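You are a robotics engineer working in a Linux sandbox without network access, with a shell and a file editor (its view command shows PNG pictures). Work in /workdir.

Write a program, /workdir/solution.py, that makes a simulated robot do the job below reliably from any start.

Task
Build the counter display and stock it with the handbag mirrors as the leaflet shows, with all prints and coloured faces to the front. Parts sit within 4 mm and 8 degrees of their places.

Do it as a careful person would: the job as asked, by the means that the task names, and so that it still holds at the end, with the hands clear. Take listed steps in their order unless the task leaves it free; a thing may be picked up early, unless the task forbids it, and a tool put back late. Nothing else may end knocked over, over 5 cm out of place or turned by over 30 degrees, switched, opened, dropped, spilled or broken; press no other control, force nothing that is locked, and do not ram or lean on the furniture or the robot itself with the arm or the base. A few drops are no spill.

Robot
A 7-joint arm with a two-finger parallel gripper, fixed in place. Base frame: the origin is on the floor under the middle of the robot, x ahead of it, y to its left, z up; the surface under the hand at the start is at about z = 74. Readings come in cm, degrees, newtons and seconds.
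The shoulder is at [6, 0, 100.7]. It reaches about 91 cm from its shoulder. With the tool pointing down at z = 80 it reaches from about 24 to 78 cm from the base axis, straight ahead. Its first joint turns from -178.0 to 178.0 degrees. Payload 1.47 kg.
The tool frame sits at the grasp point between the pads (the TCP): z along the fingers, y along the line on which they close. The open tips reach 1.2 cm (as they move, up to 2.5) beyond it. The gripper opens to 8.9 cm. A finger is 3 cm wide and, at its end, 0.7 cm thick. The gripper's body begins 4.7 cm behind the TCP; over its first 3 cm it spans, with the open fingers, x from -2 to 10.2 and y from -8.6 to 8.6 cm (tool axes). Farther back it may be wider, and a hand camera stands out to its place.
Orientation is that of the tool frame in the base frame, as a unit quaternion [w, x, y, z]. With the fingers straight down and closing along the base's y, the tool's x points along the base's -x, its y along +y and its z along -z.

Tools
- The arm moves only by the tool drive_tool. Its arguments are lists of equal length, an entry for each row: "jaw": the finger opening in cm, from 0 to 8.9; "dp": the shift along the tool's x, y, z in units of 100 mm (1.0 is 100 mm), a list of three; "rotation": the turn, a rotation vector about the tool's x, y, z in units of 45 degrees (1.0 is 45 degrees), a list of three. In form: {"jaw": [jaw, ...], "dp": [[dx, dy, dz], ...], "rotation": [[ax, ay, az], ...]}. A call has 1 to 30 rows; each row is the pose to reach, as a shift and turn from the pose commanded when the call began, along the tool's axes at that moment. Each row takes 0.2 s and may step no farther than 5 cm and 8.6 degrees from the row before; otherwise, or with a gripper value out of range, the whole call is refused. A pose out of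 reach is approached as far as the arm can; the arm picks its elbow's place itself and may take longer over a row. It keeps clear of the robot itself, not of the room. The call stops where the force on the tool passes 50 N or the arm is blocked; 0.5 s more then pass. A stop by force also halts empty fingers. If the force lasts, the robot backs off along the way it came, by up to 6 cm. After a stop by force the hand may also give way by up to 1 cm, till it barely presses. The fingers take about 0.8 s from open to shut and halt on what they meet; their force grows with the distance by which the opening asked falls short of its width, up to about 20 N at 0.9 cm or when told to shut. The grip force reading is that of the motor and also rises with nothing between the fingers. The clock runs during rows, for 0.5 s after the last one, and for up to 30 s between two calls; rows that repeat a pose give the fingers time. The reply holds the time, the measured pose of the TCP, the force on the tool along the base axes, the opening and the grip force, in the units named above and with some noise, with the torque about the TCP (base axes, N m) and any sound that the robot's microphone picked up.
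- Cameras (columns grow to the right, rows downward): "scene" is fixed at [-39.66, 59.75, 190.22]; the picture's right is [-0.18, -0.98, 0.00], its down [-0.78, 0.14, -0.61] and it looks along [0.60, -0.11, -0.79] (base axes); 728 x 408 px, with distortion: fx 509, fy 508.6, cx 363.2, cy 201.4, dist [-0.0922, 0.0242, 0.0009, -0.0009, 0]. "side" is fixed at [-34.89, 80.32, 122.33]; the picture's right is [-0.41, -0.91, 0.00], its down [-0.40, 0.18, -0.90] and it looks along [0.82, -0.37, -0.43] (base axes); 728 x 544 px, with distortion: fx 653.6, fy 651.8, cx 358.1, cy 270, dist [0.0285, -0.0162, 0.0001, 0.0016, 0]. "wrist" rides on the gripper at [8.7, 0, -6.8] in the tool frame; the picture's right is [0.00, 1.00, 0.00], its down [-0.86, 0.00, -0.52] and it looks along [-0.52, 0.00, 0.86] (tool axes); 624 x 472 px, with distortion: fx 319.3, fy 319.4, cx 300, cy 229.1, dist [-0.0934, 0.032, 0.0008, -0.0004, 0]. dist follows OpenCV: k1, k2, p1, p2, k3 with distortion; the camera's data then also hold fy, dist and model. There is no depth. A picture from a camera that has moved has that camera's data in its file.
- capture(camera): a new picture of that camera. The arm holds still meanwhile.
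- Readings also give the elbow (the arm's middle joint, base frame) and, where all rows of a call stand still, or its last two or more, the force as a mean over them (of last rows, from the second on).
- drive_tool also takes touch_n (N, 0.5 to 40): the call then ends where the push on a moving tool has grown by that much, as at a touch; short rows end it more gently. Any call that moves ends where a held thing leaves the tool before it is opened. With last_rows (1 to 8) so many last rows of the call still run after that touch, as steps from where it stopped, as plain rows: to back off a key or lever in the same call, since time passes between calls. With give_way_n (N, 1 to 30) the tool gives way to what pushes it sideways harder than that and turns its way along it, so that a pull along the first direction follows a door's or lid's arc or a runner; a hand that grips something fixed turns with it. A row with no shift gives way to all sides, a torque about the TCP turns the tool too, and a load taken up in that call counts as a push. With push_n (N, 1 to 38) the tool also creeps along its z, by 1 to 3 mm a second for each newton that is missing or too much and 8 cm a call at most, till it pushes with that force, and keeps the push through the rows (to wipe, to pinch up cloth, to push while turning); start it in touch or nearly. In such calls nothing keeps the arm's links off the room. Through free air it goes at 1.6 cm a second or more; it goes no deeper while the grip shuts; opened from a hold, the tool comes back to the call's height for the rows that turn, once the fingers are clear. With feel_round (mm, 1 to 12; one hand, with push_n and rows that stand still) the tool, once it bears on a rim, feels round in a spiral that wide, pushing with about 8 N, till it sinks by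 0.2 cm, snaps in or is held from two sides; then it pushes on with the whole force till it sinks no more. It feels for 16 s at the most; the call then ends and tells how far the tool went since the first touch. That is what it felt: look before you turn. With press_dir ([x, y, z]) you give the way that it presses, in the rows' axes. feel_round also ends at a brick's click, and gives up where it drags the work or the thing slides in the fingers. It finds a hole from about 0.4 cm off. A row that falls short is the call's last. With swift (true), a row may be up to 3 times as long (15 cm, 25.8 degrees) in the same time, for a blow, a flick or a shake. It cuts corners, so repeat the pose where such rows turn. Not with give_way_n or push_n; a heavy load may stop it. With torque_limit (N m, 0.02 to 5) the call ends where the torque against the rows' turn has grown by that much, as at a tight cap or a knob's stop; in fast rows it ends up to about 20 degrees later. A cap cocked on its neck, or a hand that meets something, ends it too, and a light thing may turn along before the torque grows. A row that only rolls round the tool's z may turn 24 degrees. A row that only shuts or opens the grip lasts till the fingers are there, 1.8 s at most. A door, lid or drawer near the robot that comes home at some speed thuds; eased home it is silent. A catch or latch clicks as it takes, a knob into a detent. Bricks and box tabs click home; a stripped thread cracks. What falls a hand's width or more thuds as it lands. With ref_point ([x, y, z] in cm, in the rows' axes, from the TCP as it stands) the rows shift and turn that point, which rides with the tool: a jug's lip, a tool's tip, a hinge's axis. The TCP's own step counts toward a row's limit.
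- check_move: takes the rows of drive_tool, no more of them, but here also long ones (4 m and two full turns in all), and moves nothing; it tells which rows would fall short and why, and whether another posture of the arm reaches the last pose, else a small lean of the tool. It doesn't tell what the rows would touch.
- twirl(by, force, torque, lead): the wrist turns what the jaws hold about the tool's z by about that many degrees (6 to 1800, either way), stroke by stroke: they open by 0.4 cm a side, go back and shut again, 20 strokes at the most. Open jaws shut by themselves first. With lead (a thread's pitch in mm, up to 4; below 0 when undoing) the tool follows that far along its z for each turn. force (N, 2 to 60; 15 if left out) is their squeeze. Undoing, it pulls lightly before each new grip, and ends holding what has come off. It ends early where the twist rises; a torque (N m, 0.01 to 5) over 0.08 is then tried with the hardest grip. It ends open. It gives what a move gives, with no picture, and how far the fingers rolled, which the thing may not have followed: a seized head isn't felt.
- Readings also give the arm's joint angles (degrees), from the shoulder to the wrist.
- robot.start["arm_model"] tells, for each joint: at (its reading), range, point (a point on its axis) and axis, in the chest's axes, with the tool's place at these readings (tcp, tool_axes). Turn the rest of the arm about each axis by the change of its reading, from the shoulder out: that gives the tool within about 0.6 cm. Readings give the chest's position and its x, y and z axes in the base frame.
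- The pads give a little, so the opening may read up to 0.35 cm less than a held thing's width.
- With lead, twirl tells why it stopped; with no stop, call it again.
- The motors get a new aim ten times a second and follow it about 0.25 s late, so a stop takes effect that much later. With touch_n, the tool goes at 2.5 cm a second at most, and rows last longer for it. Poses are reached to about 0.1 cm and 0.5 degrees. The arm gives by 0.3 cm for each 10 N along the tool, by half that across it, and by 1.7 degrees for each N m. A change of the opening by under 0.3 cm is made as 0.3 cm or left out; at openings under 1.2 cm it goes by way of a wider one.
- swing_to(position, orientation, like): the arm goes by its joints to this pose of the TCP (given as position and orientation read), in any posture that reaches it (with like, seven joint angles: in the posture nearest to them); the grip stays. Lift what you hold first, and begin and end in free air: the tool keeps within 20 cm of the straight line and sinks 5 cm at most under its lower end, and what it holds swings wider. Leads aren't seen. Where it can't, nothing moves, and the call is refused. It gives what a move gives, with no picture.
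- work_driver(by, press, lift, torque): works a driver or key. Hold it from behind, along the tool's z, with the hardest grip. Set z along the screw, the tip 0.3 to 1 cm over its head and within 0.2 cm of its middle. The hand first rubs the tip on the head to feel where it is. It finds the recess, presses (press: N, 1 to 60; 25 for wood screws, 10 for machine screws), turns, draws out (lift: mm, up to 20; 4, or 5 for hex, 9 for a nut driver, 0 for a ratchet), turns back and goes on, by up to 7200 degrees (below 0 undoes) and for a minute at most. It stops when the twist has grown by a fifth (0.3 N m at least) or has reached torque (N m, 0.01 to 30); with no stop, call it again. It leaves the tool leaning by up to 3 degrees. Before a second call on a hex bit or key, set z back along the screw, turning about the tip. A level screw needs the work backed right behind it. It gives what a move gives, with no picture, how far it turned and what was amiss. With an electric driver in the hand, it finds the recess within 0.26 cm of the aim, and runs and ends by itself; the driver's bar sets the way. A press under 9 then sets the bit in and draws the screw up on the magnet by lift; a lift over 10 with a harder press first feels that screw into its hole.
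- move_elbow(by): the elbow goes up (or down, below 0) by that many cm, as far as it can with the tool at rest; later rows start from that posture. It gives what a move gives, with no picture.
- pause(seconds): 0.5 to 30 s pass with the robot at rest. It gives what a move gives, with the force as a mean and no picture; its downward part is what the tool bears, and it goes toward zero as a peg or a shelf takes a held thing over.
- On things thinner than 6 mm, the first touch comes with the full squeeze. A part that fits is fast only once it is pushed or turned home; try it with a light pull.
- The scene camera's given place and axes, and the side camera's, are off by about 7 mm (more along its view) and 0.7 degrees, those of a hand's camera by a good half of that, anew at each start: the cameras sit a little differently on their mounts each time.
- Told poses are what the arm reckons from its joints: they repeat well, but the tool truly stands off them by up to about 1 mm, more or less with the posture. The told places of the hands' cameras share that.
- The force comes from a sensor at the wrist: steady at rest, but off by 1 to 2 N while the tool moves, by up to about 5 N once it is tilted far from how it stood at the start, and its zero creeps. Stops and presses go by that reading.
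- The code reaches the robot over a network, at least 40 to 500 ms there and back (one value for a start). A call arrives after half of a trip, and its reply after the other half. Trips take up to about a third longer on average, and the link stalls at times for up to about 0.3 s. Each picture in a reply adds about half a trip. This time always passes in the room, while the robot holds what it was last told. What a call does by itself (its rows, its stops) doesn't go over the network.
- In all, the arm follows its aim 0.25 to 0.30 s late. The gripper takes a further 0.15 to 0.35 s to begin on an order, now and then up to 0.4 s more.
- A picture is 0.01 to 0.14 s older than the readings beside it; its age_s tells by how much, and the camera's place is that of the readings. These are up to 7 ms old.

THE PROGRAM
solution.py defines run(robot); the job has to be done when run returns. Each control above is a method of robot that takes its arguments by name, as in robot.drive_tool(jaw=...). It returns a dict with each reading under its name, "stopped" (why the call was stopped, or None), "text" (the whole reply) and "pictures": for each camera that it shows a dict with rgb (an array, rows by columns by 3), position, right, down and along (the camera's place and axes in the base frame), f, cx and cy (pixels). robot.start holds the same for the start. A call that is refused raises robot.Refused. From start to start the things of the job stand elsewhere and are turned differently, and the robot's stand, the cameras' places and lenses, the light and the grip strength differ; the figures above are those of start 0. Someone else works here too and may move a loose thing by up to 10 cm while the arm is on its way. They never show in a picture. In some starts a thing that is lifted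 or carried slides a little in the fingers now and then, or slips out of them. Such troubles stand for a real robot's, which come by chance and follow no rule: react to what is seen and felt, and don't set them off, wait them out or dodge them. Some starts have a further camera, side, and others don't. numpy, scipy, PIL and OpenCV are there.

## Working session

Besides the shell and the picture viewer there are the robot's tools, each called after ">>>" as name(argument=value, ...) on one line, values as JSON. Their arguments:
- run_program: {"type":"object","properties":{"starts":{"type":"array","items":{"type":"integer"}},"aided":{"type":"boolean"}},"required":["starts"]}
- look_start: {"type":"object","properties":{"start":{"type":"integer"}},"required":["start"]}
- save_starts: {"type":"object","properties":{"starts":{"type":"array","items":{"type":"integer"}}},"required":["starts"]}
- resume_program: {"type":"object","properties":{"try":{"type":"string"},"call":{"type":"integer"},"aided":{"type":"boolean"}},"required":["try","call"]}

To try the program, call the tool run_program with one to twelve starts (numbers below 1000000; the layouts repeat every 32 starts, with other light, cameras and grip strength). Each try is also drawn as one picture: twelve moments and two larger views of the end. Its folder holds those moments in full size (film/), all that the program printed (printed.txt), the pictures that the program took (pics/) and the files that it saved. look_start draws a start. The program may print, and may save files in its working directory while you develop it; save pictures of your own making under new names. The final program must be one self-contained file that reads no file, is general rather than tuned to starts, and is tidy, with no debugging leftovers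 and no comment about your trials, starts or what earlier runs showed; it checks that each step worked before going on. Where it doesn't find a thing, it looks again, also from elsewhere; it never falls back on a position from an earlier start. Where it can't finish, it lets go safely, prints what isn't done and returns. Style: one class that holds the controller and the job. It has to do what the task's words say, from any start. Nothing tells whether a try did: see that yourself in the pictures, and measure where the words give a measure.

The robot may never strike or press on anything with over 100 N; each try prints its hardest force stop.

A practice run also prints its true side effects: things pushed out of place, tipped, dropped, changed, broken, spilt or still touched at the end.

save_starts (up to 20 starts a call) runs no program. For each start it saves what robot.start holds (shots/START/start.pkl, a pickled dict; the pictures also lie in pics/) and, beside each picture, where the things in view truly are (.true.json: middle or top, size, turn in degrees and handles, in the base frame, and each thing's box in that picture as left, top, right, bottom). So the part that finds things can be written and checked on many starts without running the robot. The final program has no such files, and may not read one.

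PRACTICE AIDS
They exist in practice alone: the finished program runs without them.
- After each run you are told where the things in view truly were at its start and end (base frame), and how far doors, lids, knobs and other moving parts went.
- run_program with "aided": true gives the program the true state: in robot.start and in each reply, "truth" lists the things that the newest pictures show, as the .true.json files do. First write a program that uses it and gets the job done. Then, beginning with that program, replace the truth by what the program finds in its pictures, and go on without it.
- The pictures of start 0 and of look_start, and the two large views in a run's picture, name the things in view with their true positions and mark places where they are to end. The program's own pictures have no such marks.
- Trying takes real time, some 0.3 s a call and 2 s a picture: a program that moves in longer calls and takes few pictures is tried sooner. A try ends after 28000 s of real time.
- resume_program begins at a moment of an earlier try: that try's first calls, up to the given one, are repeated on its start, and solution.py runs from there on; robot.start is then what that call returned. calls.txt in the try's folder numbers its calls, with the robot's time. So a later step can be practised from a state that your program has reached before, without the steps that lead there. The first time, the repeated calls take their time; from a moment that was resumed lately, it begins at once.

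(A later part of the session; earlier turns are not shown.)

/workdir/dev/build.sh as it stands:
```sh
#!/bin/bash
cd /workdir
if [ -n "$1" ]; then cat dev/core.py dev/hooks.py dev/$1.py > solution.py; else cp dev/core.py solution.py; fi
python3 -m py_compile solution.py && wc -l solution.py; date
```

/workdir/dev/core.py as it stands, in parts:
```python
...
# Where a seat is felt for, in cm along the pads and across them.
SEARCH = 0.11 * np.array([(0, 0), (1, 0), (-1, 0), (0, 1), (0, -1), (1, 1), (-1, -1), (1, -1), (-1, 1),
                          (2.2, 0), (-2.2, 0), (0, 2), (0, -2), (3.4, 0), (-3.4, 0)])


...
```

```bash
cd /workdir; awk '/== yellow mirror of the middle/,/== blue mirror of the bottom/' runs/025_start206/log.txt | grep -v "glide 0.5\|reply t\|fit base\|fit step\|fit mirror rack\|search\|TRUTH" | cut -c1-200 | head -150
```

```text
== yellow mirror of the middle row t 1892.5
 plan yellow -> yellow mirror of the middle row cost 0.63 pinch [0.0, 0.25, 4.7] w 3.4 gcost 0 look [-0. -1. -0.] z [ 0.  0. -1.] worldz [ 0. -0. -1.] -> [-0. -0. -1.] open 4.8 0.3s
   fit yellow+0 v[241] share 0.66 n 130 d [0.04, 0.03, -0.0, 0.46, -0.11, -0.0] sd [0.02, 0.02, 0.03, 0.27, 0.28, 0.23] 0.0s
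   fit yellow+0 v[242] share 0.57 n 106 d [-0.01, -0.01, 0.03, -0.01, 0.04, -0.21] sd [0.02, 0.02, 0.02, 0.31, 0.24, 0.3] 0.1s
     shut 3.44 27.8 [-0.45 -1.55  0.18]
   fit yellow*+0 v[243] share 0.67 n 106 d [-0.01, 0.04, -0.02, 0.09, 0.26, -0.02] sd [0.01, 0.01, 0.01, 0.2, 0.13, 0.28] 0.5s
   fit yellow*+0 v[243] share 0.70 n 107 d [0.0, 0.07, -0.66, 0.59, 0.62, 0.07] sd [0.02, 0.01, 0.02, 0.19, 0.21, 0.29] 0.1s
  DROP yellow swing
Yellow mirror of the middle row: the yellow was dropped.
  found? yellow v[248, 249, 250, 251] share 0.72 n 538 [40.59, 17.2, 75.64, 0.01, -0.02, -139.62] TRUE handbag mirror off [-5.09  9.6  -1.04] tilt 0 vs 0
 plan yellow -> yellow mirror of the middle row cost 7.76 pinch [0.0, 0.25, 4.6] w 3.4 gcost 3.5 look [-0.    0.82  0.57] z [-0.    0.57 -0.82] worldz [ 0.37 -0.44 -0.82] -> [ 0.15  0.55 -0.82] open 4
   swing OFF 10 dt 3.8 [43.0, -14.0, -3.0, 142.0, -22.0, 60.0, -18.0] [52.0, -3.0, 0.0, 141.0, -41.0, 58.0, 129.0] [42.0, -3.0, 10.0, 141.0, -41.0, 57.0, 129.0]
   fit yellow+0 v[252] share 0.61 n 107 d [0.02, 0.01, 0.0, 0.0, 0.01, -0.14] sd [0.02, 0.02, 0.06, 0.13, 0.14, 0.23] 0.3s
   fit yellow+0 v[253] share 0.60 n 59 d [-0.06, -0.01, -0.0, 0.02, 0.03, 0.42] sd [0.03, 0.02, 0.06, 0.14, 0.14, 0.25] 0.3s
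     shut 3.28 28.0 [-0.59 -1.14  0.06]
   fit yellow*+0 v[254] share 0.69 n 71 d [0.12, 0.01, 0.11, -0.1, -6.05, 0.34] sd [0.06, 0.1, 0.07, 1.29, 0.17, 1.25] 0.3s
   fit yellow*+0 v[254] share 0.69 n 71 d [0.0, 0.0, 0.0, 0.0, -0.02, -0.0] sd [0.01, 0.08, 0.01, 0.35, 0.13, 0.38] 0.1s
   fit yellow*+0 v[254] share 0.70 n 71 d [-0.06, 0.0, -0.47, 0.02, -0.09, -0.04] sd [0.07, 0.08, 0.15, 1.46, 0.17, 0.78] 0.1s
   fit yellow*+0 v[254] share 0.69 n 71 d [0.01, 0.01, -0.01, -0.0, -0.07, 0.02] sd [0.11, 0.1, 0.12, 0.6, 0.18, 0.62] 0.1s
   fit yellow*+0 v[255] share 0.63 n 71 d [-0.0, 0.0, -0.0, 0.06, -0.03, -0.1] sd [0.01, 0.08, 0.01, 0.35, 0.13, 0.39] 0.1s
   fit yellow*+0 v[255] share 0.68 n 71 d [-0.07, -0.0, -0.42, -0.02, -0.04, -0.93] sd [0.07, 0.08, 0.17, 1.47, 0.18, 0.71] 0.1s
   fit yellow*+0 v[255] share 0.64 n 71 d [0.01, -0.0, -0.02, 0.11, -0.09, -0.27] sd [0.11, 0.1, 0.12, 0.6, 0.18, 0.64] 0.1s
   fit yellow*+0 v[256] share 0.68 n 71 d [-0.0, -0.0, -0.0, 0.02, -0.04, -0.05] sd [0.01, 0.08, 0.01, 0.35, 0.13, 0.38] 0.1s
   fit yellow*+0 v[256] share 0.68 n 71 d [-0.04, -0.0, -0.52, -0.1, -0.09, -0.13] sd [0.07, 0.08, 0.16, 1.47, 0.17, 0.72] 0.1s
   fit yellow*+0 v[256] share 0.68 n 71 d [0.02, -0.01, -0.03, 0.03, -0.09, -0.11] sd [0.11, 0.1, 0.12, 0.6, 0.17, 0.63] 0.1s
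     glide 0.1 {'touch_n': 5} err [-0.0, -0.03, 2.0, 0.01, -0.0, 0.01] F [-0.6 -1.7  0.9]
   fit yellow*+0 v[257] share 0.67 n 71 d [-0.0, -0.01, -0.0, 0.04, -0.05, -0.09] sd [0.01, 0.08, 0.01, 0.35, 0.13, 0.39] 0.1s
   fit yellow*+0 v[257] share 0.69 n 71 d [-0.02, -0.01, -0.56, -0.1, -0.14, -0.34] sd [0.07, 0.08, 0.16, 1.47, 0.18, 0.7] 0.1s
   fit yellow*+0 v[257] share 0.69 n 71 d [0.06, -0.01, -0.07, 0.08, -0.11, -0.24] sd [0.11, 0.1, 0.12, 0.6, 0.17, 0.62] 0.1s
     glide 0.1 {'touch_n': 5} err [-0.02, -0.02, 1.99, 0.08, -0.09, -0.02] F [-0.9 -2.   1. ]
   fit yellow*+0 v[258] share 0.68 n 71 d [-0.0, -0.01, -0.0, 0.06, -0.03, -0.11] sd [0.01, 0.08, 0.01, 0.35, 0.13, 0.38] 0.0s
   fit yellow*+0 v[258] share 0.68 n 71 d [-0.04, -0.0, -0.51, -0.07, -0.08, -0.28] sd [0.07, 0.08, 0.16, 1.47, 0.18, 0.71] 0.0s
   fit yellow*+0 v[258] share 0.69 n 71 d [0.04, -0.01, -0.05, 0.11, -0.05, -0.3] sd [0.11, 0.1, 0.12, 0.6, 0.17, 0.62] 0.0s
     glide 0.1 {'touch_n': 5} err [0.04, -0.02, 1.96, -0.01, 0.08, 0.12] F [-0.7 -1.7  1.1]
   fit yellow*+0 v[259] share 0.70 n 71 d [-0.0, -0.01, -0.0, 0.1, -0.01, -0.17] sd [0.01, 0.08, 0.01, 0.35, 0.13, 0.38] 0.0s
   fit yellow*+0 v[259] share 0.70 n 71 d [-0.04, -0.0, -0.49, -0.04, -0.05, -0.5] sd [0.07, 0.08, 0.16, 1.47, 0.17, 0.7] 0.0s
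   fit yellow*+0 v[259] share 0.70 n 71 d [0.02, -0.01, -0.02, 0.15, -0.01, -0.36] sd [0.11, 0.1, 0.12, 0.6, 0.17, 0.62] 0.0s
     glide 0.1 {'touch_n': 5} err [0.03, -0.02, 1.98, 0.17, -0.01, 0.15] F [-0.6 -1.3  0.9]
   fit yellow*+0 v[260] share 0.71 n 71 d [0.0, -0.01, 0.0, 0.11, -0.01, -0.19] sd [0.01, 0.08, 0.01, 0.35, 0.13, 0.39] 0.0s
   fit yellow*+0 v[260] share 0.71 n 71 d [-0.06, -0.01, -0.45, 0.01, 0.02, -0.8] sd [0.07, 0.08, 0.17, 1.47, 0.18, 0.7] 0.0s
   fit yellow*+0 v[260] share 0.71 n 71 d [0.0, -0.01, -0.0, 0.19, 0.01, -0.44] sd [0.11, 0.1, 0.12, 0.6, 0.18, 0.63] 0.0s
     glide 0.1 {'touch_n': 5} err [0.03, 0.02, 1.98, 0.16, 0.1, 0.17] F [-0.5 -1.4  1. ]
   fit yellow*+0 v[261] share 0.72 n 71 d [0.0, -0.01, 0.0, 0.12, 0.01, -0.21] sd [0.01, 0.08, 0.01, 0.35, 0.13, 0.39] 0.0s
   fit yellow*+0 v[261] share 0.70 n 72 d [-0.1, -0.0, -0.35, 0.05, 0.07, -0.78] sd [0.07, 0.08, 0.16, 1.47, 0.18, 0.69] 0.0s
   fit yellow*+0 v[261] share 0.71 n 71 d [-0.05, -0.01, 0.06, 0.22, 0.07, -0.48] sd [0.12, 0.1, 0.13, 0.6, 0.18, 0.63] 0.0s
     glide 0.1 {'touch_n': 5} err [0.02, -0.02, 1.98, 0.25, -0.0, 0.17] F [-0.8 -1.5  1.3]
   fit yellow*+0 v[262] share 0.72 n 71 d [0.0, -0.01, 0.0, 0.16, 0.02, -0.28] sd [0.01, 0.08, 0.01, 0.35, 0.13, 0.39] 0.1s
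   fit yellow*+0 v[262] share 0.72 n 72 d [-0.08, -0.01, -0.39, 0.03, 0.09, -0.82] sd [0.07, 0.08, 0.16, 1.47, 0.18, 0.69] 0.1s
   fit yellow*+0 v[262] share 0.70 n 71 d [-0.05, -0.01, 0.06, 0.29, 0.11, -0.63] sd [0.11, 0.1, 0.12, 0.6, 0.18, 0.63] 0.0s
     glide 0.1 {'touch_n': 5} err [0.02, 0.01, 1.98, 0.05, 0.07, 0.26] F [-0.7 -1.4  1.7]
   fit yellow*+0 v[263] share 0.73 n 71 d [0.0, -0.01, 0.0, 0.14, 0.05, -0.24] sd [0.01, 0.08, 0.01, 0.35, 0.13, 0.39] 0.1s
   fit yellow*+0 v[263] share 0.72 n 72 d [-0.08, -0.0, -0.41, 0.05, 0.16, -0.76] sd [0.06, 0.08, 0.16, 1.46, 0.17, 0.68] 0.1s
   fit yellow*+0 v[263] share 0.71 n 71 d [-0.04, -0.0, 0.05, 0.24, 0.16, -0.49] sd [0.11, 0.1, 0.12, 0.6, 0.17, 0.62] 0.1s
     glide 0.1 {'touch_n': 5} err [0.03, 0.01, 1.99, 0.01, 0.01, 0.26] F [-0.8 -1.4  1.6]
   fit yellow*+0 v[264] share 0.72 n 71 d [0.0, -0.0, 0.0, 0.14, 0.06, -0.23] sd [0.01, 0.08, 0.01, 0.35, 0.14, 0.39] 0.1s
   fit yellow*+0 v[264] share 0.72 n 72 d [-0.09, -0.01, -0.37, -0.02, 0.21, -0.79] sd [0.06, 0.08, 0.16, 1.46, 0.17, 0.68] 0.1s
   fit yellow*+0 v[264] share 0.71 n 71 d [-0.04, -0.0, 0.05, 0.26, 0.16, -0.56] sd [0.11, 0.1, 0.12, 0.6, 0.17, 0.62] 0.1s
     glide 0.1 {'touch_n': 5} err [-0.01, -0.01, 1.98, 0.15, 0.14, 0.33] F [-0.2 -1.6  1. ]
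   fit yellow*+0 v[265] share 0.74 n 71 d [0.0, -0.01, 0.0, 0.15, 0.06, -0.26] sd [0.01, 0.08, 0.01, 0.36, 0.14, 0.39] 0.1s
   fit yellow*+0 v[265] share 0.73 n 72 d [-0.09, -0.0, -0.37, 0.06, 0.18, -0.91] sd [0.06, 0.08, 0.15, 1.46, 0.17, 0.67] 0.0s
   fit yellow*+0 v[265] share 0.73 n 71 d [-0.08, -0.01, 0.09, 0.28, 0.2, -0.6] sd [0.11, 0.1, 0.12, 0.6, 0.17, 0.62] 0.1s
     glide 0.1 {'touch_n': 5} err [0.06, 0.02, 2.02, 0.19, -0.01, 0.29] F [-0.5 -1.   1.1]
   fit yellow*+0 v[266] share 0.75 n 71 d [0.0, -0.01, 0.0, 0.14, 0.06, -0.24] sd [0.01, 0.08, 0.01, 0.36, 0.14, 0.39] 0.1s
   fit yellow*+0 v[266] share 0.73 n 72 d [-0.1, -0.01, -0.35, 0.01, 0.23, -0.83] sd [0.06, 0.08, 0.15, 1.46, 0.16, 0.67] 0.0s
   fit yellow*+0 v[266] share 0.74 n 71 d [-0.09, -0.01, 0.1, 0.26, 0.22, -0.54] sd [0.11, 0.1, 0.12, 0.6, 0.17, 0.62] 0.1s
     glide 0.1 {'touch_n': 5} err [0.03, 0.03, 1.97, 0.1, 0.01, 0.31] F [-0.1 -1.1  0.4]
   fit yellow*+0 v[267] share 0.78 n 71 d [0.0, -0.01, 0.0, 0.18, 0.07, -0.31] sd [0.01, 0.08, 0.01, 0.35, 0.13, 0.39] 0.0s
   fit yellow*+0 v[267] share 0.74 n 72 d [-0.08, -0.01, -0.4, -0.01, 0.15, -0.85] sd [0.06, 0.08, 0.15, 1.46, 0.17, 0.69] 0.0s
   fit yellow*+0 v[267] share 0.74 n 71 d [-0.07, -0.01, 0.08, 0.27, 0.21, -0.6] sd [0.11, 0.1, 0.12, 0.6, 0.17, 0.62] 0.0s
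     glide 0.1 {'touch_n': 5} err [0.06, 0.1, 1.97, 0.15, 0.07, 0.25] F [-0.7 -1.5  1.1]
   fit yellow*+0 v[268] share 0.77 n 71 d [0.0, -0.01, 0.0, 0.17, 0.09, -0.29] sd [0.01, 0.08, 0.01, 0.35, 0.13, 0.39] 0.0s
   fit yellow*+0 v[268] share 0.73 n 72 d [-0.12, -0.01, -0.28, 0.0, 0.24, -0.7] sd [0.06, 0.08, 0.16, 1.46, 0.17, 0.68] 0.0s
   fit yellow*+0 v[268] share 0.71 n 72 d [-0.11, -0.01, 0.13, 0.24, 0.27, -0.51] sd [0.11, 0.09, 0.12, 0.6, 0.17, 0.61] 0.0s
     glide 0.1 {'touch_n': 5} err [0.1, 0.06, 1.96, 0.15, 0.13, 0.22] F [-1.1 -1.3  0.5]
   fit yellow*+0 v[269] share 0.78 n 71 d [0.0, -0.01, 0.0, 0.18, 0.08, -0.31] sd [0.01, 0.08, 0.01, 0.36, 0.14, 0.39] 0.0s
   fit yellow*+0 v[269] share 0.75 n 72 d [-0.12, -0.0, -0.29, 0.07, 0.22, -0.84] sd [0.06, 0.08, 0.16, 1.47, 0.17, 0.68] 0.0s
   fit yellow*+0 v[269] share 0.76 n 72 d [-0.12, -0.01, 0.14, 0.26, 0.28, -0.56] sd [0.11, 0.09, 0.12, 0.6, 0.17, 0.61] 0.0s
     glide 0.1 {'touch_n': 5} err [0.02, 0.1, 2.03, 0.19, 0.1, 0.16] F [-0.4 -1.2  1.3]
   fit yellow*+0 v[270] share 0.75 n 71 d [0.01, -0.01, 0.0, 0.17, 0.08, -0.28] sd [0.01, 0.08, 0.01, 0.36, 0.14, 0.39] 0.1s
   fit yellow*+0 v[270] share 0.74 n 72 d [-0.14, -0.0, -0.25, 0.03, 0.25, -0.76] sd [0.06, 0.08, 0.16, 1.47, 0.17, 0.68] 0.0s
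   fit yellow*+0 v[270] share 0.75 n 72 d [-0.13, -0.01, 0.15, 0.23, 0.3, -0.5] sd [0.11, 0.09, 0.12, 0.6, 0.17, 0.61] 0.1s
     glide 0.1 {'touch_n': 5} err [0.08, 0.04, 0.83, 0.35, -0.03, 0.22] F [-0.5 -1.5  1.1]
     seated [0.07, -0.31, 0.04, 0.26, 0.09, 0.2]
   fit yellow+0 v[271] share 0.62 n 130 d [0.08, 0.09, 0.01, 0.15, 0.13, -0.09] sd [0.02, 0.02, 0.03, 0.25, 0.29, 0.23] 0.0s

== yellow mirror of the bottom row t 2124.0
 plan yellow -> yellow mirror of the bottom row cost 0.47 pinch [0.0, 0.25, 4.7] w 3.4 gcost 0 look [-0. -1. -0.] z [ 0.  0. -1.] worldz [ 0. -0. -1.] -> [-0.01 -0.   -1.  ] open 4.8 0.1s
   fit yellow+0 v[272] share 0.55 n 130 d [0.04, 0.0, -0.01, 0.39, -0.08, -0.01] sd [0.02, 0.02, 0.03, 0.27, 0.29, 0.26] 0.0s
   fit yellow+0 v[273] share 0.56 n 102 d [-0.01, -0.0, 0.02, 0.08, 0.07, 0.02] sd [0.01, 0.02, 0.02, 0.33, 0.23, 0.29] 0.1s
     shut 3.49 28.2 [-0.78 -1.25  0.53]
   fit yellow*+0 v[274] share 0.68 n 106 d [0.01, 0.03, -0.0, 0.0, 0.13, 0.2] sd [0.01, 0.01, 0.01, 0.19, 0.13, 0.26] 0.2s
   fit yellow*+0 v[274] share 0.69 n 106 d [0.0, 0.04, -0.63, 0.19, 0.51, 0.05] sd [0.02, 0.01, 0.02, 0.2, 0.22, 0.31] 0.0s
  DROP yellow rise
Yellow mirror of the bottom row: the yellow was dropped.
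   swing OFF 1 dt 18.6 [35.0, -26.0, 3.0, 144.0, 1.0, 64.0, 154.0] [46.0, -9.0, 0.0, 144.0, 4.0, 43.0, -52.0] [47.0, -9.0, -1.0, 144.0, 4.0, 43.0, -52.0]
  found? yellow v[279, 280, 281, 282] share 0.79 n 572 [35.71, 26.99, 76.32, 71.19, -70.75, -67.42] TRUE handbag mirror off [-0.11 -0.06 -0.09] tilt 90 vs 92
 plan yellow -> slot 8 cost 13.54 pinch [0.0, 0.25, 4.7] w 3.4 gcost 2 look [-0.   -0.64  0.77] z [-0.   -0.77 -0.64] worldz [ 0.68  0.   -0.74] -> [-0.77  0.02 -0.64] open 4.8 2.5s
   fit yellow+0 v[283] share 0.73 n 137 d [-0.06, 0.03, 0.02, 0.0, -0.05, -0.53] sd [0.06, 0.01, 0.02, 0.13, 0.12, 0.3] 0.2s
   fit yellow+0 v[284] share 0.73 n 93 d [-0.4, 0.02, 0.01, 0.04, 0.0, -0.22] sd [0.11, 0.07, 0.01, 0.12, 0.1, 0.96] 0.2s
     shut 3.16 27.9 [-0.35 -1.04  0.45]
   fit yellow*+0 v[285] share 0.42 n 70 d [0.01, 0.02, 0.01, -0.18, 1.91, 0.35] sd [0.07, 0.09, 0.07, 1.27, 0.21, 1.41] 0.3s
   fit yellow*+0 v[285] share 0.45 n 70 d [0.0, 0.01, 0.0, -0.01, 0.02, 0.01] sd [0.01, 0.07, 0.01, 0.35, 0.15, 0.4] 0.0s
   fit yellow*+0 v[285] share 0.66 n 70 d [-0.17, -0.02, -0.54, 0.28, -1.36, -0.13] sd [0.11, 0.06, 0.05, 1.06, 0.16, 2.5] 0.1s
   fit yellow*+0 v[285] share 0.69 n 69 d [-0.18, -0.04, 0.15, 0.13, -1.38, -0.23] sd [0.09, 0.06, 0.09, 0.58, 0.16, 0.63] 0.1s
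   fit yellow*+0 v[286] share 0.59 n 69 d [-0.02, -0.01, -0.01, 0.08, 0.01, -0.14] sd [0.01, 0.07, 0.01, 0.35, 0.14, 0.39] 0.0s
   fit yellow*+0 v[286] share 0.58 n 70 d [-0.11, -0.0, -0.4, -0.02, 0.25, -0.34] sd [0.07, 0.07, 0.19, 1.47, 0.29, 0.63] 0.0s
   fit yellow*+0 v[286] share 0.59 n 70 d [-0.05, -0.0, 0.01, 0.09, 0.15, -0.23] sd [0.12, 0.09, 0.12, 0.59, 0.23, 0.64] 0.0s
   fit yellow*+0 v[287] share 0.62 n 69 d [-0.02, -0.01, -0.01, 0.1, -0.0, -0.15] sd [0.01, 0.07, 0.01, 0.34, 0.15, 0.38] 0.0s
   fit yellow*+0 v[287] share 0.60 n 70 d [-0.15, -0.01, -0.27, -0.03, 0.31, -0.25] sd [0.07, 0.07, 0.2, 1.48, 0.27, 0.65] 0.1s
   fit yellow*+0 v[287] share 0.66 n 70 d [-0.29, -0.0, 0.35, 0.14, -1.87, -0.28] sd [0.11, 0.07, 0.11, 0.59, 0.15, 0.65] 0.1s
     glide 0.1 {'touch_n': 5} err [0.04, 0.02, 1.33, 0.18, 0.06, -0.06] F [-0.4 -1.1  0.7]
   fit yellow*+0 v[288] share 0.64 n 69 d [-0.02, -0.01, -0.01, 0.03, -0.03, -0.05] sd [0.01, 0.07, 0.01, 0.34, 0.14, 0.38] 0.0s
   fit yellow*+0 v[288] share 0.60 n 70 d [-0.13, 0.01, -0.36, -0.03, 0.31, -0.15] sd [0.07, 0.08, 0.17, 1.47, 0.23, 0.65] 0.0s
   fit yellow*+0 v[288] share 0.64 n 69 d [0.05, -0.01, -0.09, 0.0, -0.24, -0.05] sd [0.12, 0.08, 0.12, 0.58, 0.23, 0.64] 0.0s
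     glide 0.1 {'touch_n': 5} err [0.06, -0.03, 1.35, 0.2, 0.07, -0.1] F [-0.7 -1.6  0.7]
   fit yellow*+0 v[289] share 0.58 n 69 d [-0.02, -0.01, -0.01, -0.07, -0.1, 0.11] sd [0.01, 0.08, 0.01, 0.35, 0.15, 0.4] 0.0s
   fit yellow*+0 v[289] share 0.80 n 56 d [-0.17, 0.01, -0.78, -0.17, 1.7, 0.15] sd [0.05, 0.08, 0.13, 1.46, 0.19, 0.65] 0.0s
   fit yellow*+0 v[289] share 0.72 n 68 d [0.05, 0.03, -0.04, -0.14, -1.78, 0.15] sd [0.1, 0.08, 0.1, 0.58, 0.14, 0.64] 0.0s
     glide 0.1 {'touch_n': 5} err [0.04, 0.04, 1.49, 0.09, 0.13, 0.12] F [-0.8 -1.7  0.7]
   fit yellow*+0 v[290] share 0.61 n 69 d [-0.02, -0.02, -0.01, -0.09, -0.13, 0.14] sd [0.01, 0.08, 0.01, 0.35, 0.16, 0.4] 0.0s
   fit yellow*+0 v[290] share 0.72 n 56 d [-0.17, 0.01, -0.78, -0.09, 2.17, 0.01] sd [0.07, 0.08, 0.18, 1.47, 0.28, 0.67] 0.0s
   fit yellow*+0 v[290] share 0.71 n 69 d [-0.01, 0.03, 0.03, -0.1, -1.72, 0.12] sd [0.09, 0.07, 0.09, 0.58, 0.13, 0.63] 0.0s
     glide 0.1 {'touch_n': 5} err [0.05, -0.0, 1.5, -0.22, 0.1, 0.23] F [-0.2 -1.8  0.9]
   fit yellow*+0 v[291] share 0.62 n 69 d [-0.02, -0.02, -0.01, -0.09, -0.14, 0.14] sd [0.01, 0.08, 0.01, 0.35, 0.16, 0.41] 0.0s
   fit yellow*+0 v[291] share 0.57 n 69 d [-0.11, -0.01, -0.38, -0.1, -0.31, 0.13] sd [0.08, 0.08, 0.2, 1.46, 0.3, 0.71] 0.1s
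   fit yellow*+0 v[291] share 0.66 n 68 d [0.1, 0.03, -0.11, 0.07, -1.22, -0.07] sd [0.11, 0.09, 0.11, 0.59, 0.19, 0.64] 0.1s
     glide 0.1 {'touch_n': 5} err [0.06, 0.01, 1.36, -0.02, 0.09, 0.09] F [-0.3 -1.3  0.6]
   fit yellow*+0 v[292] share 0.62 n 69 d [-0.02, -0.03, -0.01, -0.08, -0.08, 0.1] sd [0.01, 0.08, 0.01, 0.35, 0.15, 0.39] 0.0s
   fit yellow*+0 v[292] share 0.64 n 71 d [-0.2, -0.01, -0.17, -0.15, 0.29, 0.43] sd [0.07, 0.08, 0.18, 1.48, 0.21, 0.72] 0.0s
   fit yellow*+0 v[292] share 0.67 n 68 d [0.14, 0.01, -0.15, 0.08, -1.16, -0.11] sd [0.11, 0.08, 0.11, 0.59, 0.18, 0.64] 0.0s
     glide 0.1 {'touch_n': 5} err [0.06, 0.0, 1.38, -0.02, 0.09, 0.09] F [ 0.  -2.   0.5]
   fit yellow*+0 v[293] share 0.61 n 69 d [-0.02, -0.01, -0.01, 0.01, -0.1, -0.02] sd [0.01, 0.08, 0.01, 0.35, 0.16, 0.4] 0.0s
   fit yellow*+0 v[293] share 0.78 n 56 d [-0.15, -0.0, -0.81, -0.2, 1.78, 0.47] sd [0.06, 0.08, 0.13, 1.46, 0.2, 0.66] 0.0s
   fit yellow*+0 v[293] share 0.73 n 67 d [0.08, 0.02, -0.07, -0.22, -1.72, 0.29] sd [0.09, 0.07, 0.09, 0.57, 0.15, 0.64] 0.0s
     glide 0.1 {'touch_n': 5} err [0.03, -0.03, 1.54, 0.09, -0.13, 0.08] F [ 0.  -1.3  0.8]
   fit yellow*+0 v[294] share 0.60 n 69 d [-0.02, -0.01, -0.01, -0.0, -0.09, -0.0] sd [0.01, 0.08, 0.01, 0.35, 0.15, 0.4] 0.0s
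   fit yellow*+0 v[294] share 0.78 n 55 d [-0.1, 0.0, -0.93, -0.17, 1.74, 0.42] sd [0.06, 0.08, 0.13, 1.46, 0.19, 0.68] 0.0s
   fit yellow*+0 v[294] share 0.76 n 68 d [0.02, 0.05, 0.0, -0.16, -1.96, 0.27] sd [0.09, 0.06, 0.09, 0.57, 0.13, 0.63] 0.0s
     glide 0.1 {'touch_n': 5} err [0.06, -0.04, 1.67, 0.03, 0.03, 0.23] F [ 0.3 -1.7  0.8]
   fit yellow*+0 v[295] share 0.59 n 69 d [-0.02, -0.01, -0.01, -0.02, -0.1, 0.02] sd [0.01, 0.08, 0.01, 0.35, 0.15, 0.4] 0.0s
   fit yellow*+0 v[295] share 0.77 n 55 d [-0.06, 0.0, -1.02, -0.06, 1.7, 0.06] sd [0.05, 0.08, 0.12, 1.46, 0.18, 0.67] 0.0s
   fit yellow*+0 v[295] share 0.74 n 68 d [0.01, 0.02, 0.02, -0.05, -2.12, 0.07] sd [0.09, 0.06, 0.09, 0.57, 0.13, 0.63] 0.0s
     glide 0.1 {'touch_n': 5} err [-0.01, -0.02, 1.79, 0.01, -0.0, 0.28] F [-0.7 -1.6  0.4]
   fit yellow*+0 v[296] share 0.56 n 69 d [-0.02, -0.01, -0.01, 0.02, -0.1, -0.03] sd [0.01, 0.08, 0.01, 0.35, 0.15, 0.4] 0.0s
   fit yellow*+0 v[296] share 0.79 n 55 d [-0.05, -0.0, -1.04, -0.11, 1.76, 0.23] sd [0.05, 0.08, 0.12, 1.46, 0.18, 0.67] 0.0s
   fit yellow*+0 v[296] share 0.76 n 68 d [0.03, 0.02, -0.0, -0.09, -2.1, 0.13] sd [0.09, 0.06, 0.09, 0.57, 0.13, 0.63] 0.0s
     glide 0.1 {'touch_n': 5} err [0.02, -0.0, 1.85, 0.09, -0.19, -0.16] F [-0.1 -1.7  0.9]
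   fit yellow*+0 v[297] share 0.58 n 69 d [-0.0, -0.0, -0.0, -0.01, -0.09, 0.02] sd [0.01, 0.08, 0.01, 0.36, 0.16, 0.43] 0.0s
   fit yellow*+0 v[297] share 0.63 n 56 d [-0.22, -0.0, -0.22, 0.12, 0.61, -1.97] sd [0.1, 0.08, 0.25, 1.48, 0.33, 0.76] 0.0s
   fit yellow*+0 v[297] share 0.77 n 66 d [0.06, 0.04, -0.02, 0.1, -2.25, -0.12] sd [0.09, 0.07, 0.09, 0.57, 0.13, 0.63] 0.0s
```

```bash
cd /workdir/dev; python3 - <<'E'
s=open('core.py').read()
def rep(a,b):
    global s
    assert s.count(a)==1,(s.count(a),a)
    s=s.replace(a,b)
rep('''SEARCH = 0.11 * np.array([(0, 0), (1, 0), (-1, 0), (0, 1), (0, -1), (1, 1), (-1, -1), (1, -1), (-1, 1),
                          (2.2, 0), (-2.2, 0), (0, 2), (0, -2), (3.4, 0), (-3.4, 0)])
''','''SEARCH = 0.11 * np.array([(0, 0)] + [(s * along, s * across) for along, across in (
    (1, 0), (0, 1), (2.2, 0), (3.4, 0), (1, 1), (1, -1), (4.6, 0), (0, 2), (5.8, 0)) for s in (1, -1)])
''')
open('core.py','w').write(s)
E
cd ..; dev/build.sh exp8
```

```text
1856 solution.py
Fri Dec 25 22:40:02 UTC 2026
```

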